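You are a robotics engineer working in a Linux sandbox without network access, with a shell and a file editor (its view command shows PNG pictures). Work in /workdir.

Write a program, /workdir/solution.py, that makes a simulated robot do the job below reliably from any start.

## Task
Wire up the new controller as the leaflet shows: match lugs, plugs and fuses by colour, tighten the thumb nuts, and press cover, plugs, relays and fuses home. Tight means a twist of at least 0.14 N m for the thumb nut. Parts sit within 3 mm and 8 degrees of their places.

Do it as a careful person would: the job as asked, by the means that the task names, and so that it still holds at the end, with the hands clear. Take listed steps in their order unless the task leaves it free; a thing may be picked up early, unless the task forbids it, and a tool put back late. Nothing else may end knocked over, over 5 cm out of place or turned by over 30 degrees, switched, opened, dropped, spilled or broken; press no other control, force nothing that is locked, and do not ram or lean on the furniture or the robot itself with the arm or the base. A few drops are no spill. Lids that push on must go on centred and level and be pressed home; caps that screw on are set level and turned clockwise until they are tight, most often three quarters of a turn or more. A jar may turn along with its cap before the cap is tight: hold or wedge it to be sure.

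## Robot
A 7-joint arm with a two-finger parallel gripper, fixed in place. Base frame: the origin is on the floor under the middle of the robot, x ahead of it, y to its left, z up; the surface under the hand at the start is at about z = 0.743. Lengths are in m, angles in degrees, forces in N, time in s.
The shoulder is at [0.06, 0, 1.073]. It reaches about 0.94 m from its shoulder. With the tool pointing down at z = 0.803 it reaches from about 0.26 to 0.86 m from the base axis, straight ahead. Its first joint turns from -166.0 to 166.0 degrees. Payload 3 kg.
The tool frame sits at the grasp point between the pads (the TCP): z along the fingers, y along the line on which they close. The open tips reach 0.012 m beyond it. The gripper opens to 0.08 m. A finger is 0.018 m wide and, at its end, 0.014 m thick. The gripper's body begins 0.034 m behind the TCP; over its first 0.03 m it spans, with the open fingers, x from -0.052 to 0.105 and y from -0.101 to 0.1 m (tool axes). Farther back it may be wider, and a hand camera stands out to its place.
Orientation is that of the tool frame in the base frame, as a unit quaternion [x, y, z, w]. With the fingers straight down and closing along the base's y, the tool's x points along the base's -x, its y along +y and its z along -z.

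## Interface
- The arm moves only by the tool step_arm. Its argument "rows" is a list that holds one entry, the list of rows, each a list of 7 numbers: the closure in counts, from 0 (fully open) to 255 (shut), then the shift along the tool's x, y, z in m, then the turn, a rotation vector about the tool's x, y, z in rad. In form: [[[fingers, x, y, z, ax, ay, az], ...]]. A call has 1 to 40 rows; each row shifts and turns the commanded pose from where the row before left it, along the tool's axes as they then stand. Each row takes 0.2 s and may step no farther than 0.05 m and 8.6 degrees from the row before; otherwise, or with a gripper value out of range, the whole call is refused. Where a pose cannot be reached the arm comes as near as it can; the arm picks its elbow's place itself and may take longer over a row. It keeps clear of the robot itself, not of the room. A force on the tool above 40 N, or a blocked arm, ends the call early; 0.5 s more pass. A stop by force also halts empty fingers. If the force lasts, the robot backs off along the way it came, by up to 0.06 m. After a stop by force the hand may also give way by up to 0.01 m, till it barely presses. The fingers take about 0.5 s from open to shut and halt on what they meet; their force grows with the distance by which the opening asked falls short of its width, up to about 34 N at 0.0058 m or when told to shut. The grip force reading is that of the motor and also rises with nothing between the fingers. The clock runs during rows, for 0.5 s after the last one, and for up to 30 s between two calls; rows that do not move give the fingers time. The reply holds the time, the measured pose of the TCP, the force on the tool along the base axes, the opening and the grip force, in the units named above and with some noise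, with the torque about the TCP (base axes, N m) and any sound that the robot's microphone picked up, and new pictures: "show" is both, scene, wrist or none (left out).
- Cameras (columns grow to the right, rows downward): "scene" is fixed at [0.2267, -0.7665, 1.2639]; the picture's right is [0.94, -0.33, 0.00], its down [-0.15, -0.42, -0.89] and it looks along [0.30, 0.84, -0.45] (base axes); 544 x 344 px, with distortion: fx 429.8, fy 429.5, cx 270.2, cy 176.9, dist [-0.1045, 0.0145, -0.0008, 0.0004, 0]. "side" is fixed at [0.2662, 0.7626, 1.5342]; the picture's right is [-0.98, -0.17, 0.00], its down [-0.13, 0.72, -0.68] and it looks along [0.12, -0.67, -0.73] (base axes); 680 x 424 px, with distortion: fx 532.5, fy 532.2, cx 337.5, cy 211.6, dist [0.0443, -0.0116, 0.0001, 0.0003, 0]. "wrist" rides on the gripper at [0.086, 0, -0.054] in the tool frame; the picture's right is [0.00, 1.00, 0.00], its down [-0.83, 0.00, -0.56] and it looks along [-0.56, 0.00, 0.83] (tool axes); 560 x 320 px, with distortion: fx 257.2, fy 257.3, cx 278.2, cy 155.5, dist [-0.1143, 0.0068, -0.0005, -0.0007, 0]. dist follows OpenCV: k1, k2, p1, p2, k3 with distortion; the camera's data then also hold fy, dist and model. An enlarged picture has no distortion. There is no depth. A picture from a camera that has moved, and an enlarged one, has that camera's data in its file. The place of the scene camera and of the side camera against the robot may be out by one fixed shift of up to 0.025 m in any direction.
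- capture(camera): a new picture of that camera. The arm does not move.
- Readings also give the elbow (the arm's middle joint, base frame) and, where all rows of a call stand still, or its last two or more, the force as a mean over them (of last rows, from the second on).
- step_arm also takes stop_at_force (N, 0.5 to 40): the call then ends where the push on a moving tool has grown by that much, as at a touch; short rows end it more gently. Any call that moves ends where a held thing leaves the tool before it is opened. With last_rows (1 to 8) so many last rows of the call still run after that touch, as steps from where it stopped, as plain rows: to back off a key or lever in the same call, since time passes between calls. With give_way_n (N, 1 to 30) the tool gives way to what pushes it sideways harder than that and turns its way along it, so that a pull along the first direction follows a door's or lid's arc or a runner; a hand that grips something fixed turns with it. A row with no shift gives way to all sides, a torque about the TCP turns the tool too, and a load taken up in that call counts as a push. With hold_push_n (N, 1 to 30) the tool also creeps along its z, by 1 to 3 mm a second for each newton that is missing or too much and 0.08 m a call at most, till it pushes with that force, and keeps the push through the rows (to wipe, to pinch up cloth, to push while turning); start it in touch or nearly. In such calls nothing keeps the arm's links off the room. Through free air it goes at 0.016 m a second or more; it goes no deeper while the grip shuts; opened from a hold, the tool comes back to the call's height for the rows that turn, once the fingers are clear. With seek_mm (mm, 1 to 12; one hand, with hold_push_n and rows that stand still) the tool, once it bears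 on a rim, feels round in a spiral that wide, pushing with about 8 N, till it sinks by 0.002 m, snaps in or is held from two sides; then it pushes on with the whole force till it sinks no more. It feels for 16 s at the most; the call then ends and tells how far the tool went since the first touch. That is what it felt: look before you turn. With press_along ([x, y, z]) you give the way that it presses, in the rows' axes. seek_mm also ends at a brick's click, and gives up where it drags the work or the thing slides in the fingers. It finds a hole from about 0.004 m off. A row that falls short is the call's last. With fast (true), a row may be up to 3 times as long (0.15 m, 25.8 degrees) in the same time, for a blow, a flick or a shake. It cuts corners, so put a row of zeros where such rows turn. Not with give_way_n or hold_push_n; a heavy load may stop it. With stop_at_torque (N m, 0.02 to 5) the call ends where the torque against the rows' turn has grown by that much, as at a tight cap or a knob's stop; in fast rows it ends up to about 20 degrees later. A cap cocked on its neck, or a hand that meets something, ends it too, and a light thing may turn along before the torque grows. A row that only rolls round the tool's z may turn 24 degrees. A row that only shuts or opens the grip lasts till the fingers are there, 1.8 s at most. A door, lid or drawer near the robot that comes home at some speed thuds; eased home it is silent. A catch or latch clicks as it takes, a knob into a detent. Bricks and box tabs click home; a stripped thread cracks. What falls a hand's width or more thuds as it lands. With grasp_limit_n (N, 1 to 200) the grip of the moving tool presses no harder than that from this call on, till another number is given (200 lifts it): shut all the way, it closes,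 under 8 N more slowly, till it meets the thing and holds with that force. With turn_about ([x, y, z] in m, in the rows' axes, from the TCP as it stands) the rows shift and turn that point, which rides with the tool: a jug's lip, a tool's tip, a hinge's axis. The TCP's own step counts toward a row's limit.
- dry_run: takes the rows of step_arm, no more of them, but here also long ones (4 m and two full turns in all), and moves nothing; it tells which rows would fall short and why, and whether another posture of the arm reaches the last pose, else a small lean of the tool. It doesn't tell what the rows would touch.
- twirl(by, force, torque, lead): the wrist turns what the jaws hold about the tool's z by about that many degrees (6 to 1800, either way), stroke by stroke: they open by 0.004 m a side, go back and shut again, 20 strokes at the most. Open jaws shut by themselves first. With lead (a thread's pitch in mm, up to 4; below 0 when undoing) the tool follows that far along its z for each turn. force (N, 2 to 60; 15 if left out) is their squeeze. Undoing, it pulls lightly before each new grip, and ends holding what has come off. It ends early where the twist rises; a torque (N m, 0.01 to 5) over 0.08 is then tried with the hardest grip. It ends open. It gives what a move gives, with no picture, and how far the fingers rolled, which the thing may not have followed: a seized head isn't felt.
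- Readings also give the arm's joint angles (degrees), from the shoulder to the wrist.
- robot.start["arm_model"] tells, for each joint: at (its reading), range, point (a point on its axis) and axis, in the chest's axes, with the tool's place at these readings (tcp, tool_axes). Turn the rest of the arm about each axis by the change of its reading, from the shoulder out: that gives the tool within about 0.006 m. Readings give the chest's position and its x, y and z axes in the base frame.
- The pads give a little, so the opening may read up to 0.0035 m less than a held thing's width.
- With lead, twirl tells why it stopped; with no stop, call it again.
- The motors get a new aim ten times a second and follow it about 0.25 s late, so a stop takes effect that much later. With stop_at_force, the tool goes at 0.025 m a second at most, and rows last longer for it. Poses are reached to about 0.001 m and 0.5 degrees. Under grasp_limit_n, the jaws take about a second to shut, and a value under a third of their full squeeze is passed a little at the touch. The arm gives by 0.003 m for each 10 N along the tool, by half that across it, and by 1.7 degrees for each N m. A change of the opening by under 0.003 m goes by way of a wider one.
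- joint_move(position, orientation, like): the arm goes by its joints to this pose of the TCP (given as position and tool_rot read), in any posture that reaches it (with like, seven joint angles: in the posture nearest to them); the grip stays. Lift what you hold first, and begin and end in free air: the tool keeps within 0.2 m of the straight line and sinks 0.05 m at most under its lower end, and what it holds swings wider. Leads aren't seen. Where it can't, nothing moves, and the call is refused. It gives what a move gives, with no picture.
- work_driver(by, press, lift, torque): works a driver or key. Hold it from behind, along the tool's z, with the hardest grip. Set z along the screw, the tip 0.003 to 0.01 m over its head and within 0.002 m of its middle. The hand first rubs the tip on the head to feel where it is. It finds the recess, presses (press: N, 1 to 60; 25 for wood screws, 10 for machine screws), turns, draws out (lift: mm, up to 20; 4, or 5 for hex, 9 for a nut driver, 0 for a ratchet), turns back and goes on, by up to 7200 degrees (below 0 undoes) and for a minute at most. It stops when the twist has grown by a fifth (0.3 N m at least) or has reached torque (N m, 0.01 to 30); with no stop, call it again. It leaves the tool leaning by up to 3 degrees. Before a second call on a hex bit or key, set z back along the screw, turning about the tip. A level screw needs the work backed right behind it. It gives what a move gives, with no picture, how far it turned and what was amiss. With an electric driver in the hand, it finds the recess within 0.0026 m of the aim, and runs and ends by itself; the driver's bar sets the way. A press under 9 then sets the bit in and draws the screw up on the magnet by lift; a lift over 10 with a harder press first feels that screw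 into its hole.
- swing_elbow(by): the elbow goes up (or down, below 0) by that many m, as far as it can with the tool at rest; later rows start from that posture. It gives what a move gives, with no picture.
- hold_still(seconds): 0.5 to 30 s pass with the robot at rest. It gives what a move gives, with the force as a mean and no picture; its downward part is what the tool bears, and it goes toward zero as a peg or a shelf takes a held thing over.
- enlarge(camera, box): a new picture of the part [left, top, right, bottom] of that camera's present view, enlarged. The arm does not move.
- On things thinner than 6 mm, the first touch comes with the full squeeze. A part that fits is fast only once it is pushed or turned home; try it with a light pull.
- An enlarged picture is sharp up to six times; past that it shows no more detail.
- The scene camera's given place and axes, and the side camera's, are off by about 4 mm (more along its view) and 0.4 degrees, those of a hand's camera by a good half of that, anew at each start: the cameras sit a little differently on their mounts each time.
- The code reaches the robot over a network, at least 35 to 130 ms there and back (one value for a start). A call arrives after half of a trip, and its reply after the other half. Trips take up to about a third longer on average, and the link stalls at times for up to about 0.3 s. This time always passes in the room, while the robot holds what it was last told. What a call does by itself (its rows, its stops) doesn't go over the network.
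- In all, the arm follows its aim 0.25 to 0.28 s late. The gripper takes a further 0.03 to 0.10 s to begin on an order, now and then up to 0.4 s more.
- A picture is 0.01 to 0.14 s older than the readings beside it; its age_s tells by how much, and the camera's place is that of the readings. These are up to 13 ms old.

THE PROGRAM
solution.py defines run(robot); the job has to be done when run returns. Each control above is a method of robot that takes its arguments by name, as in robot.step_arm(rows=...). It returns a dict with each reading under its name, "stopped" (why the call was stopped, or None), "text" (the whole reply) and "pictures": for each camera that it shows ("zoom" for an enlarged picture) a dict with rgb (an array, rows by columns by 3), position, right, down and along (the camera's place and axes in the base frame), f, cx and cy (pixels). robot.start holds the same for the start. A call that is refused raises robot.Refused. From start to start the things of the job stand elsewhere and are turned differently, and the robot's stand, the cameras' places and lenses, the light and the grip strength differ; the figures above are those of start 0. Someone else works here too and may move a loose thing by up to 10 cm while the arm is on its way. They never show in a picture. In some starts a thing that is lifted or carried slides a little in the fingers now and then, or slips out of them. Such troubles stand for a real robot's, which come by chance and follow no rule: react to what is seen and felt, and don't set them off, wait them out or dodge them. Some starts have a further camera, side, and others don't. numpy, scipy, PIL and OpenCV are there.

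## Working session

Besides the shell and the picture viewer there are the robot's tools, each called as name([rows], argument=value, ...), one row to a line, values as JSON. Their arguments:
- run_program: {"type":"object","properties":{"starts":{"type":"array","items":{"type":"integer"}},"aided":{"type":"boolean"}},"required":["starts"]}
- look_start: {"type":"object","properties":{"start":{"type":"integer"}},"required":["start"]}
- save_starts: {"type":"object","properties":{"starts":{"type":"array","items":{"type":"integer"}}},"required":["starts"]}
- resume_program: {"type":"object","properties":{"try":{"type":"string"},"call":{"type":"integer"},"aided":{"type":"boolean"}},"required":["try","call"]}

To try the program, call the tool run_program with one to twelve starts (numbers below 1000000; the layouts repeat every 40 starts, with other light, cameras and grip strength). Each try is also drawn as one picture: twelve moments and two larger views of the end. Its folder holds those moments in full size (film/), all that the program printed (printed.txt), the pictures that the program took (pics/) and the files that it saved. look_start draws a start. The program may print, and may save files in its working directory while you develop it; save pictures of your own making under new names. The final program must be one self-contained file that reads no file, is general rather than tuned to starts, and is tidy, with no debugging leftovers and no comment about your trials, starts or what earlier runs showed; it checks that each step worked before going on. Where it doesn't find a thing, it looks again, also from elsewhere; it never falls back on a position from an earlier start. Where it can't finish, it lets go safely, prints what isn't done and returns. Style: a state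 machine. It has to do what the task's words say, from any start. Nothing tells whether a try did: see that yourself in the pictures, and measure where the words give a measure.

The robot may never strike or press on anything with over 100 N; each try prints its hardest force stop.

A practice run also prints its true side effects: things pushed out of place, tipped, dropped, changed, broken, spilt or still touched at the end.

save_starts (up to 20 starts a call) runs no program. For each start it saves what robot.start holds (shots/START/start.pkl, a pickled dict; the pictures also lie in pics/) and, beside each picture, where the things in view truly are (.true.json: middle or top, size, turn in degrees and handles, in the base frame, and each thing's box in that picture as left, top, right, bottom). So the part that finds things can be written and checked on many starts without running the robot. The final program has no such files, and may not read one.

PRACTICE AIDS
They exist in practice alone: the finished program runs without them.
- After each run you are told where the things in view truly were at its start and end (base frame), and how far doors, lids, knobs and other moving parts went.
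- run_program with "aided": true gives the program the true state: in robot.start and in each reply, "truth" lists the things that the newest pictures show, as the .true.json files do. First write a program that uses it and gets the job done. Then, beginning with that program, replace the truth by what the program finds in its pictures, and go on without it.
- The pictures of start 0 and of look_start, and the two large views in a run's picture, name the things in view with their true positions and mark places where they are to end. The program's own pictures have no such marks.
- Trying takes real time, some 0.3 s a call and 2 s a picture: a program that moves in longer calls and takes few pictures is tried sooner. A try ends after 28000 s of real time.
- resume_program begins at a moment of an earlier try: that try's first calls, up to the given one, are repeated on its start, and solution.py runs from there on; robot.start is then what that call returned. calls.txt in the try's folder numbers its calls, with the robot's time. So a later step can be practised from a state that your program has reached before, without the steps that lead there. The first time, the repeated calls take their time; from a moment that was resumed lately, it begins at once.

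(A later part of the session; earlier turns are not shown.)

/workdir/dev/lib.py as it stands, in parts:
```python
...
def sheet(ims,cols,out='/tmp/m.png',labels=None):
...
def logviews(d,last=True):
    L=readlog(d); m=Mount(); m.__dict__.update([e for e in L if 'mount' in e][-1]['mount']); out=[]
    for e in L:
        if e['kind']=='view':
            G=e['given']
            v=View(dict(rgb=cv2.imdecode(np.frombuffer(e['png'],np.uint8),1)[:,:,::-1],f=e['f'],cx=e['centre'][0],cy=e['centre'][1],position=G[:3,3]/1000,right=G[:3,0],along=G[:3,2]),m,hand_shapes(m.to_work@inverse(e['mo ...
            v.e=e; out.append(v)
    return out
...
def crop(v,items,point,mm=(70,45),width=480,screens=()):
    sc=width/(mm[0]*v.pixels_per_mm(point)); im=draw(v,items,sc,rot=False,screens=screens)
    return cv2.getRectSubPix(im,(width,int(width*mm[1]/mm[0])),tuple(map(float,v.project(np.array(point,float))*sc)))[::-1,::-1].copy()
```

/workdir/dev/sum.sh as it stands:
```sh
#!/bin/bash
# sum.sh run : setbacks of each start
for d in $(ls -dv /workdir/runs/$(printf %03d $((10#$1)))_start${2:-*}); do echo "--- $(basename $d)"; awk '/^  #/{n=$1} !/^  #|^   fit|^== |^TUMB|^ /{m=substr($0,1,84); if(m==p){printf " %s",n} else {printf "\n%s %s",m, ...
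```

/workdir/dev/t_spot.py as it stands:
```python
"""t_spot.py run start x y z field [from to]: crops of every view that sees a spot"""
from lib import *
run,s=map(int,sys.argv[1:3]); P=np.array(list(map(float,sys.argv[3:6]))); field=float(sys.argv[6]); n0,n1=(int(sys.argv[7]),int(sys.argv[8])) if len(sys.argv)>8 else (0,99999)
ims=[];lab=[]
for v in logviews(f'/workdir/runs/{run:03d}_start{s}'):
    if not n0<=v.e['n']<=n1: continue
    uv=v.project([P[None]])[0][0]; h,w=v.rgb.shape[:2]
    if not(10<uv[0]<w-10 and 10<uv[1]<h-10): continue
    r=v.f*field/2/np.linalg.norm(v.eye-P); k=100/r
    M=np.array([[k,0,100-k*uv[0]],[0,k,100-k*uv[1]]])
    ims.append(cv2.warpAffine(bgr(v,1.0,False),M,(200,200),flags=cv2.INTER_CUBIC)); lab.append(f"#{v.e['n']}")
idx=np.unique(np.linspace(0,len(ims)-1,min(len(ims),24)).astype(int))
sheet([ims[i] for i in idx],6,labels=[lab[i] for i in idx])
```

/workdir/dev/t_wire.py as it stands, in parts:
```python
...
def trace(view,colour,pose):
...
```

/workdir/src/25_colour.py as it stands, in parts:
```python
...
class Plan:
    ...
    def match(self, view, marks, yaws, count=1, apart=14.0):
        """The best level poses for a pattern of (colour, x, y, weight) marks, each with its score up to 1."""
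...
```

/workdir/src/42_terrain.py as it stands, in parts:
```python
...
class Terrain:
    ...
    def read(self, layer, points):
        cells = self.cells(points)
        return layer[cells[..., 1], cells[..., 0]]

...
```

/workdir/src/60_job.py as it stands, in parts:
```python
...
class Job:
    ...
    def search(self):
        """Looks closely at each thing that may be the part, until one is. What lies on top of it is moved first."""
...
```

View /tmp/m.png

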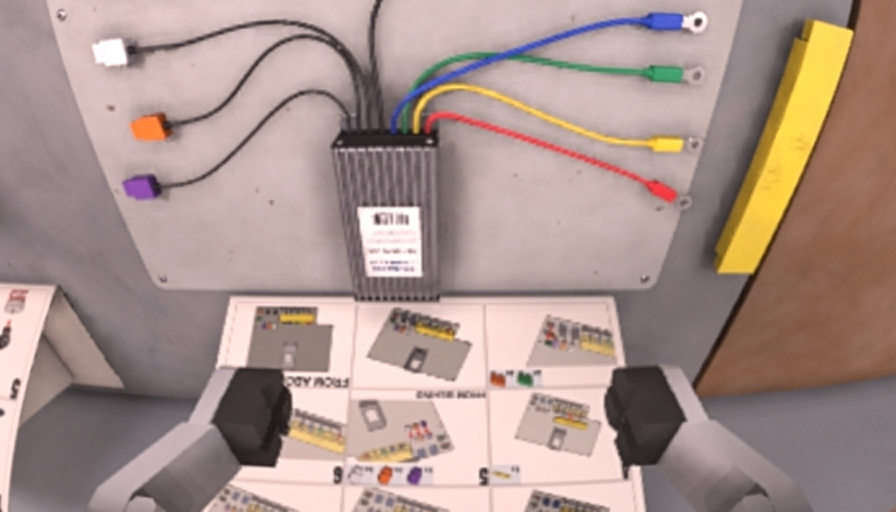

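```bash
cd /workdir/dev; sed -n 1,42p ../src/15_model.py; grep -n 'cover: ' ../runs/038_start200/trace.txt ../runs/022_start80/trace.txt | cut -c1-150 | head -20; sed -n 60,103p ../src/27_search.py
```

```text
# --------------------------------------------------------------------------- the board and the hand

SURFACE_HEIGHT = 743.0
TABLE = -3.0
BENCH_FRONT = -125.0
BENCH_BACK = 349.0
BENCH_SEAM = 370.0
STUDS = {"black": -84.0, "blue": -42.0, "green": 0.0, "yellow": 42.0, "red": 84.0}
PLUG_SOCKETS = {"white": -148.0, "orange": -186.0, "purple": -224.0}
RELAY_SOCKETS = [(-40.0, -158.0, 22.0), (-40.0, -215.0, 22.0)]
FUSE_HOLDERS = {"green": (10.0, -270.0, 18.0), "orange": (-40.0, -270.0, 18.0)}
RELAY_NESTS = [(-5.0, 263.0, 13.0), (-5.0, 320.0, 13.0)]
FUSE_NESTS = [(-5.0, 170.0, 13.0), (-5.0, 212.0, 13.0)]
OUTLET = np.array([178.0, -20.0, 3.0])
STUD_TOP = 27.0
RING_SEAT = 17.3

BOARD = Shape(
    [box(35.8, 15.9, (8, 30), at=(0, y, 0)) for y in (-113, 113)]
    + [box((39.1, 57), 22.9, (6.7, 24), at=(0, y, 0)) for y in PLUG_SOCKETS.values()]
    + [box(34, 32, (-22, 0), at=p) for p in RELAY_SOCKETS]
    + [box(13.7, 31.7, (-18, 0), at=p) for p in FUSE_HOLDERS.values()]
    + [box(50, 244, (0, 8), traced=False), box((16, 40), 208, (0, 12.5), traced=False),
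       box((-74, -56), (-131, 82), (0, 19), traced=False),
       box((178, 350), (-63, 23), (0, 40), traced=False)]
    + [box(50, 2.2, (8, 24), at=(0, y, 0), traced=False) for y in (-63, -21, 21, 63)]
    + [box((-58, -14), 12, (10, 22), at=(0, y, 0), traced=False) for y in STUDS.values()]
    + [cylinder(8, (8, RING_SEAT), at=(0, y, 0), traced=False) for y in STUDS.values()]
    + [cylinder(2.5, (8, STUD_TOP), at=(0, y, 0), traced=False) for y in STUDS.values()]
    + [box((24, 39), 8, (0, 19), at=(0, y, 0), traced=False) for y in PLUG_SOCKETS.values()]
    + [box((39, 56), 22, (0, 6.7), at=(0, y, 0), traced=False) for y in PLUG_SOCKETS.values()],
    [rectangle(18, 27.9, 12.65) + (29, y, 0) for c, y in STUDS.items() if c != "yellow"]
    + [rectangle(24, 40, 0.1) + (x, y, 0) for x, y, _ in FUSE_HOLDERS.values()],
    spacing=2.0)

PLATE = Shape([box((-80, 355), (-300, 135), (TABLE, 0), traced=False), box((40, 355), (135, 250), (TABLE, 0), traced=False)])
LEAFLET = Shape([box((362 + 0.6 * z, 520), 450, (0, z), traced=False) for z in range(12, 260, 12)])
TRAY = Shape([box((-30, 20), (150, 344), (TABLE, -1), traced=False)]
             + [box(32, 14, (-14, 0), at=p, traced=False) for p in FUSE_NESTS]
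             + [box(32, 30, (-14, 0), at=p, traced=False) for p in RELAY_NESTS])

# Coloured spots by which the board is first made out: colour, x, y, weight.
../runs/038_start200/trace.txt:339:cover: stopped in row 2: the force on the tool passed its limit at 40 N (the readings are from after the stop); the
../runs/038_start200/trace.txt:343:cover: stopped in row 3: the force on the tool passed its limit at 44 N (the readings are from after the stop); the
../runs/038_start200/trace.txt:347:cover: stopped in row 2: the force on the tool passed its limit at 40 N (the readings are from after the stop); the
../runs/038_start200/trace.txt:351:cover: stopped in row 3: the force on the tool passed its limit at 72 N (the readings are from after the stop); the
../runs/038_start200/trace.txt:355:cover: stopped in row 2: the force on the tool passed its limit at 42 N (the readings are from after the stop); the
../runs/038_start200/trace.txt:359:cover: stopped in row 3: the force on the tool passed its limit at 50 N (the readings are from after the stop); the
../runs/038_start200/trace.txt:363:cover: stopped in row 2: the force on the tool passed its limit at 43 N (the readings are from after the stop); the
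../runs/038_start200/trace.txt:367:cover: stopped in row 3: the force on the tool passed its limit at 44 N (the readings are from after the stop); the
../runs/038_start200/trace.txt:371:cover: stopped in row 2: the force on the tool passed its limit at 40 N (the readings are from after the stop); the
../runs/038_start200/trace.txt:375:cover: stopped in row 3: the force on the tool passed its limit at 46 N (the readings are from after the stop); the
../runs/038_start200/trace.txt:379:cover: stopped in row 2: the force on the tool passed its limit at 40 N (the readings are from after the stop); the
../runs/038_start200/trace.txt:383:cover: stopped in row 3: the force on the tool passed its limit at 47 N (the readings are from after the stop); the
../runs/022_start80/trace.txt:177:cover: it is not home yet
../runs/022_start80/trace.txt:204:cover: it is not home yet
../runs/022_start80/trace.txt:218:cover: stopped in row 10: the arm was blocked; the commanded pose is now the measured one
../runs/022_start80/trace.txt:231:cover: it is not home yet
../runs/022_start80/trace.txt:258:cover: it is not home yet
    return float(view.sample(view.project([apply(pose, core)]), body_map(view, part.colour, bool(part.faces))).mean())


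def edge_scores(shape, views, poses, band):
    """For each pose, up to 1, how well the shape's edges run along those of the views."""
    some = slice(None, None, 1 + len(shape.points) // 600)
    points, total = shape.points[some], 0.0
    for view in views:
        eyes = np.einsum("nji,nj->ni", poses[:, :3, :3], view.eye - poses[:, :3, 3])
        front1, front2 = (eyes @ n[some].T > (points * n[some]).sum(axis=1) for n in (shape.n1, shape.n2))
        i, j = np.nonzero((front1 != front2) | (front1 & shape.sharp[some]))
        pixels, ahead = (view.project(np.einsum("nij,nj->ni", poses[i, :3, :3], p[j]) + poses[i, :3, 3])
                         for p in (points, points + 0.1 * shape.tangents[some]))
        (tx, ty), (column, row) = unit(ahead - pixels).T, np.clip(np.rint(pixels), 0, view.size - 1).astype(int).T
        edges = edge_map(view, 2 ** int(np.log2(max(1.0, 0.7 * band * view.pixels_per_mm(poses[0, :3, 3])))))[row, column]
        along = np.clip(edges[:, 0] * (tx * tx - ty * ty) + edges[:, 1] * 2 * tx * ty, 0, 1)
        total = total + np.bincount(i, along, len(poses)) / (np.bincount(i, None, len(poses)) + 5)
    return total / len(views)


def scattered(poses, count, spread):
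    """`count` copies of each pose, shifted and turned on the spot by chance; the first stays as it is."""
    out = np.repeat(poses, count, axis=0)
    noise = CHANCE.normal(size=(len(out), 6)) * spread
    noise[::count] = 0
    out[:, :3, 3] += noise[:, :3]
    out[:, :3, :3] = Rotation.from_rotvec(noise[:, 3:], degrees=True).as_matrix() @ out[:, :3, :3]
    return out


def climb(part, views, poses, spread, band, keep, by_edges=False):
    """Improves the best few of the poses in ever finer random steps. Gives them with their scores, the best first."""
    def judged(width):
        scores = silhouette_scores(part, views, poses, width)
        return 0.4 * scores + edge_scores(part.shape, views, poses, width) if by_edges else scores

    poses = poses[np.argsort(-judged(band))[:keep]]
    finest = max(0.8, 1.8 / min(view.pixels_per_mm(poses[0, :3, 3]) for view in views))
    for share in np.geomspace(1.0, 0.35 * finest / band, 12):
        poses = scattered(poses, 24, share * np.asarray(spread))
        poses = poses[np.arange(0, len(poses), 24) + judged(max(finest, share * band)).reshape(-1, 24).argmax(axis=1)]
    return sorted(zip(poses, judged(finest)), key=lambda found: -found[1])
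```

```bash
cd /workdir/dev; grep -E '^thumb nut.*(do not hold|left|leaves)' ../runs/0{28,29,36,38,41,43,52}_start*/trace.txt | cut -c9-150; echo; ./sum.sh 052 282 | cut -c1-200 | head -30; grep -n -E '^== (search|plan|pick_up|put_in|set_down)|lug:|route' ../runs/052_start282/trace.txt | cut -c1-150 | head -70
```

```text
028_start143/trace.txt:thumb nut on the black stud: stopped in row 16: the held thing left the tool; the commanded pose is now the measured on
028_start143/trace.txt:thumb nut on the red stud: stopped in row 1: the held thing left the tool; the commanded pose is now the measured one
036_start157/trace.txt:thumb nut on the green stud: stopped in row 2: the held thing left the tool; the commanded pose is now the measured one
036_start164/trace.txt:thumb nut on the red stud: the fingers do not hold it as planned
038_start218/trace.txt:thumb nut on the green stud: stopped in row 7: the held thing left the tool; the commanded pose is now the measured one
038_start238/trace.txt:thumb nut on the green stud: the fingers do not hold it as planned
041_start253/trace.txt:thumb nut on the green stud: stopped in row 19: the held thing left the tool; the commanded pose is now the measured on
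043_start266/trace.txt:thumb nut on the black stud: the fingers do not hold it as planned
052_start276/trace.txt:thumb nut on the black stud: stopped in row 19: the held thing left the tool; the commanded pose is now the measured on
052_start299/trace.txt:thumb nut on the red stud: stopped in row 15: the held thing left the tool; the commanded pose is now the measured one

--- 052_start282
green lug: the red lug is in the way #69
green lug: it is no longer where it was seen #223
green lug: the yellow lug is in the way #308 #477
green lug: it is nowhere to be seen #726 #964
SKIPPED green lug #968
OUT OF TIME #1046
Not done: red lug, nut black stud, nut blue stud, thumb nu #1051
14:== search black lug (after call 14, cpu 3)
19:== plan black lug (after call 17, cpu 5)
20:   route cost 8.0 w11/21 y90 l10 m54 -> seat y180 l10 m18 coil 90
26:== pick_up black lug (after call 19, cpu 5)
38:== put_in black lug (after call 29, cpu 7)
48:== search blue lug (after call 36, cpu 7)
54:== plan blue lug (after call 41, cpu 9)
55:   route cost 8.1 w11/21 y-83 l1 m18 -> seat y-0 l0 m43 coil 83
61:== pick_up blue lug (after call 43, cpu 9)
73:== put_in blue lug (after call 53, cpu 10)
83:== search green lug (after call 60, cpu 11)
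110:green lug: the red lug is in the way
111:== search red lug (after call 69, cpu 17)
116:== plan red lug (after call 72, cpu 19)
117:   route cost 18.2 w11/34 y24 l-0 m55 -> [279. 164.   6.] y61 l-0 m47 coil 186
126:== pick_up red lug (after call 78, cpu 20)
137:== set_down red lug (after call 87, cpu 21)
145:== search green lug (after call 94, cpu 21)
620:== plan green lug (after call 221, cpu 133)
621:   route cost 33.8 w11/21 y-45 l27 m33 -> [122. 196.  38.] y95 l40 m50 coil 217
626:green lug: it is no longer where it was seen
635:== search green lug (after call 229, cpu 134)
924:green lug: the yellow lug is in the way
925:== search yellow lug (after call 308, cpu 202)
932:== plan yellow lug (after call 313, cpu 204)
933:   route cost 10.5 w11/20 y91 l0 m60 -> [221. 186.   6.] y78 l0 m55 coil 89
939:== pick_up yellow lug (after call 315, cpu 204)
951:== set_down yellow lug (after call 325, cpu 205)
960:== search green lug (after call 332, cpu 206)
1504:green lug: the yellow lug is in the way
1505:== search yellow lug (after call 477, cpu 367)
1511:== plan yellow lug (after call 482, cpu 369)
1512:   route cost 10.8 w11/21 y74 l1 m56 -> [221. 186.   6.] y78 l-0 m55 coil 106
1520:== pick_up yellow lug (after call 486, cpu 369)
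1531:== set_down yellow lug (after call 495, cpu 370)
1540:== search green lug (after call 502, cpu 370)
2349:green lug: it is nowhere to be seen
2358:== search green lug (after call 732, cpu 552)
3174:green lug: it is nowhere to be seen
3181:== search yellow lug (after call 968, cpu 735)
3187:== plan yellow lug (after call 972, cpu 737)
3188:   route cost 7.7 w11/21 y75 l11 m55 -> seat y180 l10 m28 coil 104
3194:== pick_up yellow lug (after call 974, cpu 737)
3205:== put_in yellow lug (after call 983, cpu 738)
3215:== search red lug (after call 990, cpu 738)
3251:== plan red lug (after call 999, cpu 754)
3252:   route cost 19.7 w11/19 y64 l-14 m49 -> [279. 164.  38.] y61 l-40 m7 coil 116
3260:== pick_up red lug (after call 1003, cpu 754)
3271:== set_down red lug (after call 1012, cpu 755)
3278:== search red lug (after call 1018, cpu 755)
3303:== plan red lug (after call 1025, cpu 762)
3304:   route cost 18.1 w11/18 y72 l-14 m49 -> [279. 164.  38.] y61 l-40 m7 coil 107
3310:== pick_up red lug (after call 1027, cpu 762)
3322:== set_down red lug (after call 1038, cpu 763)
```

```bash
cd /workdir/dev; sed -n 83,175p ../runs/052_start282/trace.txt | grep -v -E 'settle|grasp' | sed -e 's/ d\[[^]]*\]//' -e 's/  */ /g' | cut -c1-130 | head -70; python t_spot.py 52 282 215 110 5 230 0 135; ls -d ../runs/*_start{2,42,82,122,162,202,242,282} 2>/dev/null
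```

```text
== search green lug (after call 60, cpu 11)
 #61 t108 travel<look_around p[ 84.1 149.1 234.5] y-0 l3 F[0.8 0.1 0.9] w18.7/0 
 #62 view 16 look_around<search at [150. 150. 5.]
 #64 t109 look<identify p[ 84. 149.2 233.8] y-0 l3 F[ 0. -0.4 0.1] w18.7/0 mean force: [0.33, -0.27, 0.14]
 #65 view 17 identify<identify at [114. 117. 6.]
 fit lying_pose q0.42 at[114.7 117.4 5.5] x[ 1. 0.02 -0.02] z[ 0.02 -0.01 1. ]
 fit pose_by_ring q0.38 at[114.3 116.4 5. ] moved[-0.3 0. -0. -0.1 2. -0.1]
 fit pose_by_ring q0.40 at[114.1 116.6 5.7] moved[-0.3 -0.1 -0. 1. 2.6 0.9]
 fit pose_by_ring q0.39 at[114.7 116.3 4.9] moved[-0.3 -0.1 -0. 0.8 0.2 -0.1]
 fit pose_by_ring q0.38 at[114.8 117.2 5.8] moved[ 0.2 0.3 -0. -1.1 -0.9 0.3]
 fit pose_by_ring q0.29 at[114.7 116.7 5.4] moved[ 0.1 -0. 0. 0.3 -1.8 0.6]
 fit pose_by_ring q0.00 at[114.3 116.4 5. ] x[ 0.97 -0.06 -0.23] z[ 0.21 -0.23 0.95]
 fit lying_pose q0.42 at[114.7 117.4 5.5] x[ 1. 0.02 -0.02] z[ 0.02 -0.01 1. ]
 #66 t112 travel<views_from_around p[121.6 107.3 90.9] y-48 l5 F[-0.1 0.3 0.6] w18.7/0 
 #67 view 18 views_from_around<identify at [114. 117. 6.]
 #68 t116 travel<views_from_around p[120. 126.3 92.4] y62 l5 F[-0.4 -0.5 -0.7] w18.7/0 
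 #69 view 19 views_from_around<identify at [114. 117. 6.]
 fit any_pose_in q0.39 at[116. 115.8 1.4] x[0.95 0. 0.31] z[-0.11 -0.92 0.36]
 fit any_pose_in q0.00 at[116. 115.8 1.4] x[0.95 0. 0.31] z[-0.11 -0.92 0.36]
 fit pose_by_ring q0.35 at[116.1 115.7 -0.2] moved[-0.2 0.2 -0.7 -0.5 -0.3 -0.3]
 fit pose_by_ring q0.37 at[116.5 116.4 1.5] moved[-0.5 0.3 -0.3 -7.2 -0.2 -0.3]
 fit pose_by_ring q0.30 at[116. 116. 0.6] moved[ 0.1 0.2 -0.3 -0. 0.4 -1.5]
 fit pose_by_ring q0.32 at[114.2 115.3 0.3] moved[ 0.2 -0.4 0.4 1.9 2.1 0.7]
 fit pose_by_ring q0.32 at[115.1 114.8 -2.4] moved[0.1 0.2 0.1 2.4 1. 0.6]
 fit pose_by_ring q0.00 at[116.1 115.7 -0.2] x[ 1. 0.03 -0.06] z[ 0.06 -0.09 0.99]
 fit any_pose_in q0.00 at[116. 115.8 1.4] x[0.95 0. 0.31] z[-0.11 -0.92 0.36]
 fit identify q0.00 at[114. 116.8 5.5] x[1. 0.01 0. ] z[0. 0. 1.]
green lug: the red lug is in the way
== search red lug (after call 69, cpu 17)
 #70 t125 travel<look_around p[ 86.5 150.6 237.4] y-0 l3 F[ 0.1 0.4 -0.5] w18.7/0 
 #71 view 20 look_around<search at [150. 150. 5.]
 #72 view 21 identify<identify at [126. 135. 6.]
 fit lying_pose q0.72 at[127.7 134. 5.5] x[ 0.99 -0.1 0. ] z[-0. -0.01 1. ]
== plan red lug (after call 72, cpu 19)
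 route cost 18.2 w11/34 y24 l-0 m55 -> [279. 164. 6.] y61 l-0 m47 coil 186
== approach red lug (after call 72, cpu 20)
 #73 t128 travel<unwind p[104.4 77. 192.4] y14 l0 F[-0.4 0.1 0.5] w18.7/0 
 #74 t131 unwind<approach p[103.6 75.3 226.2] y14 l0 F[-0.4 0.1 0.8] w18.7/0 
 #75 t133 travel<approach p[141.4 134.5 70.9] y24 l0 F[ 0.1 -0.4 0.1] w34.0/0 
 #77 t134 look<approach p[141.4 134.4 71. ] y24 l0 F[-0. -0.2 0.3] w34.0/0 mean force: [0.09, -0.16, 0.3]
 #78 view 22 approach at [135. 133. 6.]
 fit approach q0.68 at[128. 133.7 5.5] moved[ 0.4 -0.3 -0. -1.4 1.3 0.7]
 fit approach q0.68 at[127.8 133.8 5.2] moved[-0.2 0.1 -0.3 -2.3 -1. -0.4]
== pick_up red lug (after call 78, cpu 20)
 #81 t138 touch<reach_down p[141.8 131.8 19.8] y24 l0 F[ 0.7 -0.4 3.5] w34.0/0 
 #85 t145 pick_up p[142. 130.3 46.6] y24 l0 F[-1.1 -0.3 -0.5] w11.0/35 
 #86 t154 travel<carry p[285.1 176.2 39.8] y61 l0 F[-0.3 0.1 -1.2] w10.9/35 
 #87 view 23 pose_in_hand<carry at [283. 172. 26.]
 fit pose_in_hand q0.78 at[278.4 165.1 27.7] x[0.49 0.87 0.01] z[ 0.01 -0.02 1. ]
== set_down red lug (after call 87, cpu 21)
 #88 t158 touch<ease p[302.2 206.9 55.3] y61 l0 F[-0.8 -1.4 -0.3] w10.9/35 stopped in row 13: the force on the tool changed by as 
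 #89 t160 ease<set_down p[285.3 176.9 40.8] y61 l0 F[-0.2 -0.5 0.2] w10.9/35 
 #92 t164 touch<set_down p[285.4 175.4 18.4] y62 l1 F[0.4 0.1 0.7] w10.9/35 stopped in row 7: the force on the tool changed by as 
 #93 t165 let_go<set_down p[285.4 175.3 18.4] y62 l1 F[0.1 0.1 0.1] w18.6/0 mean force: [0.01, 0.12, 0.07]
 #94 t166 let_go<set_down p[284.7 176.2 48.9] y62 l1 F[0.7 0.3 0. ] w18.6/0 
== search green lug (after call 94, cpu 21)
 #95 t169 travel<look_around p[ 84.5 150.1 237.8] y-0 l3 F[ 0.4 0. -0.2] w18.6/0 
 #96 view 24 look_around<search at [150. 150. 5.]
 #97 view 25 identify<identify at [115. 118. 6.]
 fit lying_pose q0.31 at[115.2 117.7 5.5] x[ 1. 0.07 -0.04] z[ 0.05 -0.01 1. ]
 fit pose_by_ring q0.40 at[114.7 117. 5.3] moved[ 0. 0.1 0. 1.7 -1.6 0.5]
 fit pose_by_ring q0.36 at[131.6 117.6 4.7] moved[ 0.2 0.2 0. 2.4 1. -1.8]
 fit pose_by_ring q0.36 at[111.5 117. 6.7] moved[-1.6 -0.3 -0. 1.3 -2.9 0.8]
 fit pose_by_ring q0.39 at[111.4 116.6 5.7] moved[-0.3 -0.2 -0. -0.8 -2.2 0.8]
 fit pose_by_ring q0.39 at[110.9 116.8 6.7] moved[-0.1 -0.3 -0. -0.3 -0.4 1.6]
 fit pose_by_ring q0.00 at[114.7 117. 5.3] x[ 0.98 -0.02 -0.2 ] z[ 0.2 -0.12 0.97]
 fit lying_pose q0.31 at[115.2 117.7 5.5] x[ 1. 0.07 -0.04] z[ 0.05 -0.01 1. ]
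 #98 t172 travel<views_from_around p[123.6 110. 92.7] y-48 l5 F[ 0.6 -0.7 0.3] w18.6/0 
 #99 view 26 views_from_around<identify at [115. 118. 6.]
 #100 t177 travel<views_from_around p[119.3 128.2 92.7] y62 l5 F[-0.5 -0.4 -0.8] w18.6/0 
../runs/008_start2
../runs/021_start42
../runs/030_start42
../runs/032_start42
../runs/034_start42
../runs/036_start162
../runs/037_start162
../runs/038_start202
../runs/039_start162
../runs/039_start202
../runs/039_start242
../runs/040_start202
../runs/052_start282
```

View /tmp/m.png

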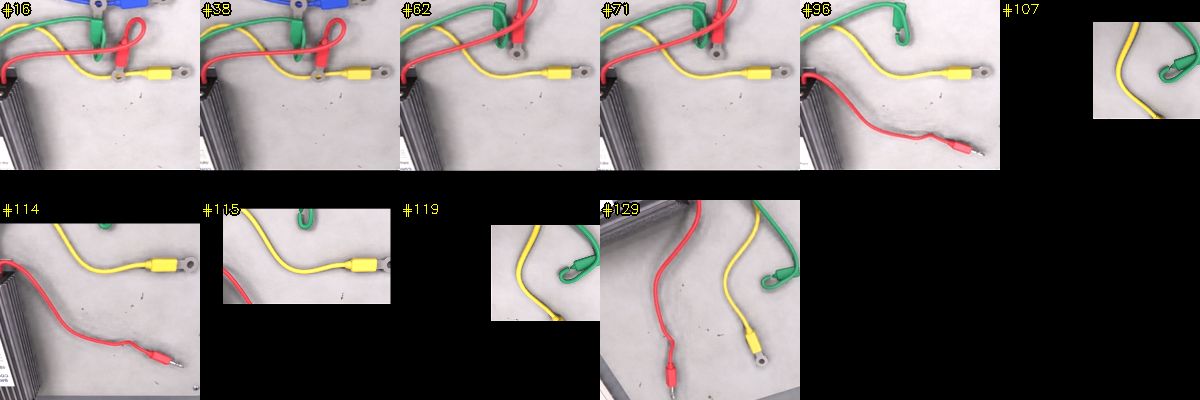

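```bash
cd /workdir/dev; sed -n 48,75p ../runs/052_start282/trace.txt | sed -e 's/ d\[[^]]*\]//' -e 's/  */ /g' | cut -c1-200; python - <<'E'
from lib import *
ims=[];lab=[]
for d,ns in (('052_start282',(38,41,43,65,99)),):
    for v in logviews('/workdir/runs/'+d):
        if v.e['n'] in ns: ims.append(crop(v,[],(125,125,5),(150,110),400)); lab.append(f"{d[-3:]} #{v.e['n']}")
for d in ('021_start42','036_start162','038_start202','039_start242'):
    V=[v for v in logviews('/workdir/runs/'+d) if v.e['where'].startswith('look_around')]
    ims.append(crop(V[0],[],(125,125,5),(150,110),400)); lab.append(f"{d} #{V[0].e['n']}")
sheet(ims,3,labels=lab)
E
```

```text
== search blue lug (after call 36, cpu 7)
 #37 t68 travel<look_around p[ 82.1 149.1 238.2] y-0 l3 F[ 0.1 -0.1 0.8] w19.5/0 
 #38 view 11 look_around<search at [150. 150. 5.]
 #40 t69 look<identify p[ 82.2 148.6 238.1] y-0 l3 F[ 0.4 -0.2 0.3] w19.5/0 mean force: [0.4, 0.11, 0.28]
 #41 view 12 identify<identify at [ 99. 149. 6.]
 fit lying_pose q0.78 at[ 99. 149. 5.8] x[-0.13 0.99 0.02] z[ 0.04 -0.01 1. ]
== plan blue lug (after call 41, cpu 9)
 route cost 8.1 w11/21 y-83 l1 m18 -> seat y-0 l0 m43 coil 83
== approach blue lug (after call 41, cpu 9)
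 #42 t74 travel<approach p[100.6 137.3 67.6] y-83 l1 F[ 0.7 -0.4 -0.2] w20.3/0 
 #43 view 13 approach at [ 98. 157. 6.]
 fit approach q0.78 at[ 98.6 149.2 6.3] moved[-0.4 0.2 0.5 0.5 -1.5 -0.3]
 fit approach q0.79 at[ 98.7 149.1 6.3] moved[ 0.1 -0.1 -0. 0.1 -2. 0. ]
== pick_up blue lug (after call 43, cpu 9)
 #44 t76 settle<reach_down p[102. 138.6 31.3] y-83 l1 F[-1.8 0.8 0.2] w20.3/0 
 #45 t77 settle<reach_down p[ 99.8 139.5 31.5] y-82 l1 F[ 0.1 -0.7 0.3] w20.3/0 
 #46 t79 touch<reach_down p[ 99.1 140.3 17.8] y-82 l1 F[-0.6 -0.1 1.2] w20.3/0 
 #47 t80 grasp<pick_up p[ 99.1 140.2 18. ] y-82 l1 F[ 0.2 -0.2 1.1] w11.5/13 mean force: [0.3, 0.03, 1.12]
 #48 t82 grasp<pick_up p[ 99.2 140.2 17.8] y-82 l1 F[ 0.2 -0.1 2.1] w11.1/16 mean force: [0.25, 0.08, 2.13]
 #49 t83 grasp<pick_up p[ 99.1 140.2 18. ] y-82 l1 F[-0. -0.2 0.7] w11.1/31 mean force: [0.13, -0.2, 0.68]
 #50 t85 touch<pick_up p[ 74.1 142.3 20. ] y-83 l1 F[ 0.6 -1.6 -0.2] w11.1/32 stopped in row 6: the force on the tool changed by as much as was asked; the commanded pose now lies on the row's line, as
 #51 t86 pick_up p[ 72. 145.2 44.7] y-82 l1 F[-0.1 -0.4 -0.5] w11.1/31 
 #52 t95 travel<carry p[ 34.4 -40.5 50.2] y0 l0 F[-0.8 0.6 -0.2] w11.1/31 
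 #53 view 14 pose_in_hand<carry at [ 18. -41. 38.]
 fit pose_in_hand q0.78 at[ 25.5 -40.5 38.8] x[-1. 0. 0.08] z[0.08 0. 1. ]
== put_in blue lug (after call 53, cpu 10)
 #54 t97 settle<install p[ 34.2 -40.8 41.2] y1 l4 F[ 0.4 -0.1 -0.1] w11.1/32 
 #55 t98 settle<install p[ 35.1 -41.6 41.3] y0 l4 F[-1.6 0.3 0.1] w11.1/32 
```

View /tmp/m.png

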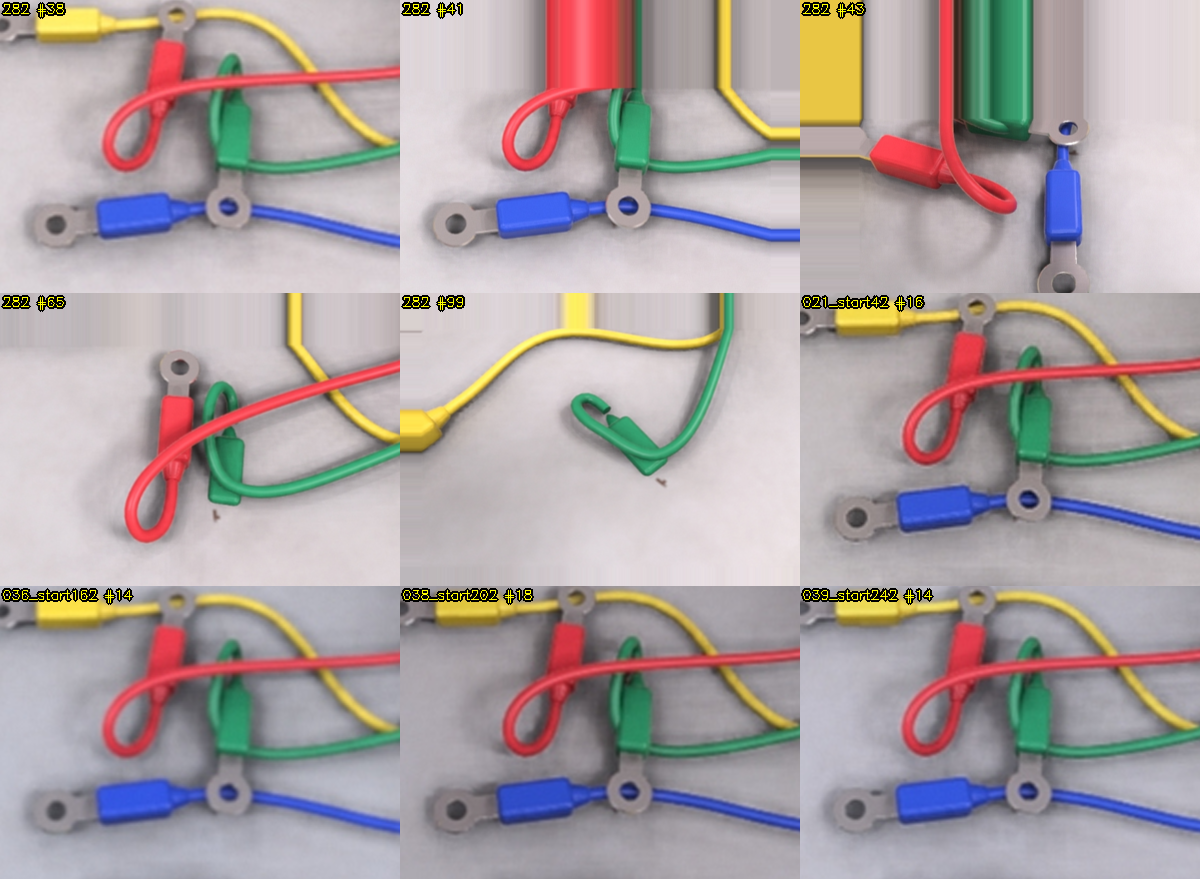

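```bash
cd /workdir/dev; cat > t_nutslip.py <<'E'
import re,glob
for f in sorted(glob.glob('/workdir/runs/0*_start*/trace.txt')):
    if int(f.split('/')[3][:3]) not in (22,28,29,36,38,41,43,52): continue
    L=open(f).read().split('\n')
    for i,l in enumerate(L):
        if re.match(r'(thumb nut|relay|\w+ fuse).*(left the tool|do not hold)',l):
            last=L[i-1]; 
            if 'grasp' in last: continue
            j=max(k for k in range(i) if 'grasp<' in L[k]); t0=int(re.search(r' t(\d+)',L[j])[1]); t1=int(re.search(r' t(\d+)',last)[1])
            nxt=next((m for m in L[i:i+1500] if 'grasp<' in m),'')
            g=lambda s:(re.search(r' p(\[[^\]]*\])',s) or [0,''])[1]
            tn=(re.search(r' t(\d+)',nxt) or [0,0])[1]
            print(f.split('/')[3][:3],f.split('start')[1][:3],l.split(':')[0][-16:],'from',g(L[j]),'at',g(last),f'{t1-t0}s',last.split()[2],'thuds',' '.join(L[i-1:i+4]).count('thud'),'-> next',g(nxt),int(tn)-t1)
E
python t_nutslip.py | sed 's/  */ /g'; python - <<'E'
import json,glob,numpy as np,re
# where nuts were picked up
P=[]
for f in glob.glob('/workdir/runs/0[45][123]_start*/trace.txt'):
    L=open(f).read().split('\n')
    for i,l in enumerate(L):
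        if l.startswith('== pick_up thumb'):
            m=next((m for m in L[i:i+12] if 'grasp<' in m),None)
            if m: P.append(np.array(re.search(r' p\[([^\]]*)\]',m)[1].split(),float))
P=np.array(P); print(len(P)); H,xe,ye=np.histogram2d(P[:,0],P[:,1],[np.arange(-130,150,30),np.arange(-40,400,40)]); print(xe,ye); print(H.astype(int))
E
```

```text
177
[-130 -100  -70  -40  -10   20   50   80  110  140] [-40   0  40  80 120 160 200 240 280 320 360]
[[ 0  1  2  2  2  2  3  6  3  2]
 [ 0  1  2  4 12 20  9 17 16 18]
 [ 0  0  0  0  0  7 11 12  8 13]
 [ 0  0  0  0  0  1  1  0  0  0]
 [ 0  0  0  0  0  0  0  0  0  0]
 [ 0  0  0  0  0  0  0  0  0  0]
 [ 0  0  0  0  0  0  0  0  0  0]
 [ 0  0  0  0  0  0  0  0  0  0]
 [ 0  0  0  0  0  0  0  0  0  0]]Traceback (most recent call last):
  File "/workdir/dev/t_nutslip.py", line 9, in <module>
    j=max(k for k in range(i) if 'grasp<' in L[k]); t0=int(re.search(r' t(\d+)',L[j])[1]); t1=int(re.search(r' t(\d+)',last)[1])
ValueError: max() iterable argument is empty
```

```bash
cd /workdir/dev; sed -i "s/not in (22,28,29,36/not in (28,29,36/; s/if 'grasp<' in L\[k\])/if 'grasp<' in L[k] or 'touch<reach_down' in L[k])/; s/if 'grasp<' in m)/if 'touch<reach_down' in m)/" t_nutslip.py; python t_nutslip.py | sed 's/  */ /g'
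```

```text
028 143 n the black stud from [-115.1 259.5 20.2] at [-40.8 31.6 74.2] 6s travel<carry thuds 0 -> next [-60.5 111.7 24.2] 30
028 143 on the red stud from [-104. 14.1 21. ] at [ 1.6 83.6 65.1] 32s settle<start_thread thuds 0 -> next [ 0.2 84.5 47.8] 18
028 143 orange fuse from [122. 182.3 15.8] at [121.7 183. 45.2] 2s pick_up thuds 0 -> next [114.6 193.9 15. ] 24
028 144 green fuse from [ 28.3 169.2 13.7] at [ 94.6 169.3 99.2] 7s travel<carry thuds 0 -> next [-41.5 160.9 13. ] 31
028 145 orange fuse from [124.5 183.3 15.6] at [80.2 55.9 99.9] 5s travel<carry thuds 0 -> next [123.3 132.4 13.3] 26
028 146 green fuse from [175.8 175.4 16.1] at [152.5 110.9 100.3] 5s travel<carry thuds 0 -> next [130.6 203.8 12.9] 25
028 148 orange fuse from [ 25.3 205.3 19.8] at [ 25. 204.2 22.8] 1s pick_up thuds 0 -> next [ 33.3 191.7 13. ] 34
029 142 green fuse from [ 30.8 169.6 16.1] at [ 30.4 169.7 15.8] 2s pick_up thuds 0 -> next [ 66.7 193.2 14. ] 24
029 156 green fuse from [ 48.9 222.2 13.3] at [120.4 189.1 35.8] 8s travel<carry thuds 1 -> next [181.9 179.4 15.9] 21
036 157 n the green stud from [-89.9 277. 21.5] at [ 2. 1.1 67.2] 34s travel<start_thread thuds 0 -> next [ 0.9 -1.8 49.6] 24
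036 159 relay 1 from [ -6.2 263.4 32. ] at [-12.3 173.9 100.3] 3s travel<carry thuds 2 -> next [-21.5 333.4 32.2] 42
036 178 relay 1 from [ -6.6 319.3 31.3] at [-10.4 257.7 101.2] 3s travel<carry thuds 0 -> next [ -5.4 262.8 32.4] 38
038 206 green fuse from [-34.8 191.9 16. ] at [-33.5 191.6 54.4] 2s pick_up thuds 0 -> next [-35.3 192.1 22.4] 33
038 218 n the green stud from [-57. 208.2 20.5] at [-10.9 221.6 73.2] 5s travel<carry thuds 0 -> next [-81.5 296.5 21.1] 70
038 230 relay 2 from [135.3 303.1 14. ] at [110.4 198.5 86. ] 5s travel<carry thuds 0 -> next [227.5 235.4 25.5] 37
038 238 relay 1 from [ -5.1 320.6 32.2] at [111.4 201.9 85.9] 5s travel<carry thuds 0 -> next [ 33.1 276. 14.5] 35
038 238 relay 1 from [ 33. 276. 14.6] at [ 33.8 274.8 42.8] 1s pick_up thuds 0 -> next [ -6.6 261.2 34.1] 46
038 238 relay 2 from [130. 139.9 27.9] at [110.3 139.4 86.3] 4s travel<carry thuds 0 -> next [136. 87.4 28.3] 40
041 252 green fuse from [128.8 186. 16.3] at [115.9 134.3 84.7] 115s travel<carry thuds 0 -> next [164. 214.6 12.8] 40
041 253 n the green stud from [-73.8 334.8 22. ] at [-35.5 158.2 74.1] 5s travel<carry thuds 0 -> next [-58. 267.9 23.5] 28
043 264 green fuse from [ 23.8 174.5 17.5] at [ 25. 167.3 46.2] 1s pick_up thuds 0 -> next [ 32.1 170.2 13.2] 28
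043 268 orange fuse from [ 23.7 206.4 18.7] at [ 22.7 208.1 32.8] 1s pick_up thuds 0 -> next [ 70.9 143.8 14.4] 30
052 276 n the black stud from [-101.4 137. 20.5] at [-38.2 -2.4 75.2] 5s travel<carry thuds 4 -> next [-49.1 181.2 21.1] 35
052 276 green fuse from [ 47.9 222.2 13.9] at [ 90. 179.3 85.8] 4s travel<carry thuds 0 -> next [ 65.5 276.2 13.9] 26
052 299 on the red stud from [-91.1 332.1 21.1] at [-15.9 132.5 76.6] 5s travel<carry thuds 0 -> next [-42.6 209.4 19.8] 32
052 299 green fuse from [ 50.9 176.8 13.9] at [121.6 190.8 43. ] 14s travel<carry thuds 0 -> next [114.5 94.9 24.1] 32
```

```bash
cd /workdir/dev; for s in 304 299 277; do ./sum.sh 052 $s | cut -c1-170 | head -14; done; grep -n -E '^== (pick_up|put_in|set_down) red|red lug:|route' ../runs/052_start304/trace.txt | awk -F: '$1>150' | sed -e 's/(after call/#/; s/, cpu.*//' | cut -c1-110 | head -70
```

```text
--- 052_start304
black lug: the green fuse is in the way #28
green fuse: there was no room to grip it #41
green lug: the red lug is in the way #92
red lug: stopped in row 12: the force on the tool changed by as much as was asked; t #224
red lug: stopped in row 14: the force on the tool changed by as much as was asked; t #249
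red lug: stopped in row 6: the force on the tool changed by as much as was asked; th #276 #304
red lug: stopped in row 7: the force on the tool changed by as much as was asked; th #332
red lug: stopped in row 6: the force on the tool changed by as much as was asked; th #469
red lug: the fingers do not hold it as planned #587
red lug: the fingers meet something beside it #615
red lug: there was no room to grip it #633
OUT OF TIME #1315
Not done: orange plug, purple plug, relay 1, relay 2, green fuse, orange fuse. #1320
--- 052_start299
blue lug: stopped in row 12: the force on the tool changed by as much as was asked;  #148 #183
blue lug: stopped in row 5: the force on the tool changed by as much as was asked; t #211
blue lug: stopped in row 4: the force on the tool changed by as much as was asked; t #240
blue lug: stopped in row 6: the force on the tool changed by as much as was asked; t #265
blue lug: stopped in row 20: the force on the tool changed by as much as was asked;  #321
blue lug: the green lug is in the way #336
green lug: it would tangle with the wire on top of it, so it stays #347
blue lug: stopped in row 7: the force on the tool changed by as much as was asked; t #369
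yellow lug: the red lug is in the way #505
nut red: stopped in row 15: the held thing left the tool; the comm #975
green fuse: the fingers meet something beside it #1304 #1329
green fuse: stopped in row 10: the held thing left the tool; the commanded pose is n #1354
OUT OF TIME #1388
--- 052_start277
yellow lug: the red lug is in the way #123
red lug: it is no longer where it was seen #174
red lug: the fingers do not hold it as planned #199 #219
red lug: there was no room to grip it #238
red lug: the fingers do not hold it as planned #288
red lug: the fingers meet something beside it #394 #579
red lug: there was no room to grip it #627
nut blue: its thread does not catch #788
nut blue: stopped in row 2: the force on the tool passed its limit #790
nut blue: it is not home yet #799
purple plug: it has slid in the fingers #1204 #1230
OUT OF TIME #1369
Not done: green fuse, orange fuse. #1374
151:   route cost 16.5 w11/20 y-1 l3 m60 -> [279. 164.   6.] y61 l0 m47 coil 181
157:== pick_up red lug # 99
168:== set_down red lug # 108
183:   route cost 7.7 w11/21 y94 l11 m58 -> seat y180 l10 m27 coil 86
216:   route cost 7.5 w11/20 y86 l10 m57 -> seat y180 l10 m28 coil 94
269:   route cost 19.6 w11/19 y68 l14 m49 -> [279. 164.  38.] y61 l-40 m7 coil 112
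275:== pick_up red lug # 167
286:== set_down red lug # 176
319:   route cost 21.2 w11/24 y92 l-14 m50 -> [279. 164.  38.] y61 l-40 m7 coil 103
325:== pick_up red lug # 191
336:== set_down red lug # 200
371:   route cost 23.3 w11/34 y-63 l3 m42 -> [257. 119.   8.] y112 l-0 m53 coil 468
377:== pick_up red lug # 217
385:red lug: stopped in row 12: the force on the tool changed by as much as was asked; the commanded pose now 
422:   route cost 16.3 w11/20 y8 l3 m49 -> [257. 119.   8.] y158 l-0 m53 coil 352
428:== pick_up red lug # 241
437:red lug: stopped in row 14: the force on the tool changed by as much as was asked; the commanded pose now 
475:   route cost 14.5 w11/20 y85 l4 m54 -> [279. 164.   8.] y175 l-0 m48 coil 275
481:== pick_up red lug # 268
490:red lug: stopped in row 6: the force on the tool changed by as much as was asked; the commanded pose now l
529:   route cost 15.9 w11/20 y-72 l-2 m31 -> [279. 164.   8.] y61 l-0 m48 coil 252
535:== pick_up red lug # 295
545:red lug: stopped in row 6: the force on the tool changed by as much as was asked; the commanded pose now l
593:   route cost 14.2 w11/21 y-56 l-4 m45 -> [279. 164.   8.] y61 l-0 m48 coil 235
601:== pick_up red lug # 325
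609:red lug: stopped in row 7: the force on the tool changed by as much as was asked; the commanded pose now l
646:   route cost 21.5 w11/21 y-21 l-4 m57 -> [279. 164.   8.] y61 l-0 m48 coil 215
652:== pick_up red lug # 349
662:== set_down red lug # 357
698:   route cost 26.7 w11/31 y-70 l-16 m14 -> [257. 119.   8.] y102 l0 m54 coil 478
704:== pick_up red lug # 374
716:== set_down red lug # 384
753:   route cost 21.5 w11/32 y-57 l-18 m30 -> [279. 164.   8.] y61 l-0 m49 coil 287
759:== pick_up red lug # 402
771:== set_down red lug # 412
809:   route cost 24.3 w11/28 y-82 l-14 m12 -> [257. 119.   8.] y108 l-0 m54 coil 472
815:== pick_up red lug # 431
827:== set_down red lug # 441
865:   route cost 23.6 w11/35 y63 l15 m49 -> [279. 164.   8.] y197 l-0 m30 coil 253
871:== pick_up red lug # 460
881:red lug: stopped in row 6: the force on the tool changed by as much as was asked; the commanded pose now l
918:   route cost 27.6 w11/20 y85 l1 m55 -> [279. 164.   8.] y175 l-0 m49 coil 275
924:== pick_up red lug # 486
936:== set_down red lug # 496
972:   route cost 15.6 w11/22 y10 l-1 m49 -> [279. 164.   8.] y56 l-0 m48 coil 169
978:== pick_up red lug # 513
989:== set_down red lug # 522
1038:   route cost 27.7 w11/19 y54 l14 m50 -> [257. 119.   8.] y204 l0 m20 coil 486
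1046:== pick_up red lug # 545
1058:== set_down red lug # 555
1093:   route cost 19.6 w11/30 y48 l-14 m50 -> [191. 103.   6.] y0 l0 m59 coil -17
1099:== pick_up red lug # 571
1116:red lug: the fingers do not hold it as planned
1151:   route cost 20.0 w11/20 y47 l14 m54 -> [160. 107.   6.] y0 l0 m56 coil -47
1157:== pick_up red lug # 602
1171:red lug: the fingers meet something beside it
1212:red lug: there was no room to grip it
1249:   route cost 19.8 w11/23 y70 l0 m58 -> [150. 102.   6.] y0 l0 m55 coil -70
1255:== pick_up red lug # 650
1267:== set_down red lug # 660
1305:   route cost 18.6 w11/19 y11 l14 m54 -> [230. 174.   8.] y161 l-0 m54 coil 349
1311:== pick_up red lug # 679
1322:== set_down red lug # 688
1360:   route cost 16.1 w11/22 y-11 l-8 m56 -> [279. 164.   8.] y61 l-0 m48 coil 189
1366:== pick_up red lug # 708
1377:== set_down red lug # 717
1414:   route cost 16.4 w11/24 y48 l7 m46 -> [219. 141.   6.] y180 l0 m46 coil 129
1420:== pick_up red lug # 736
1432:== set_down red lug # 746
1466:   route cost 10.1 w11/24 y-16 l-7 m56 -> seat y-0 l-0 m44 coil 13
```

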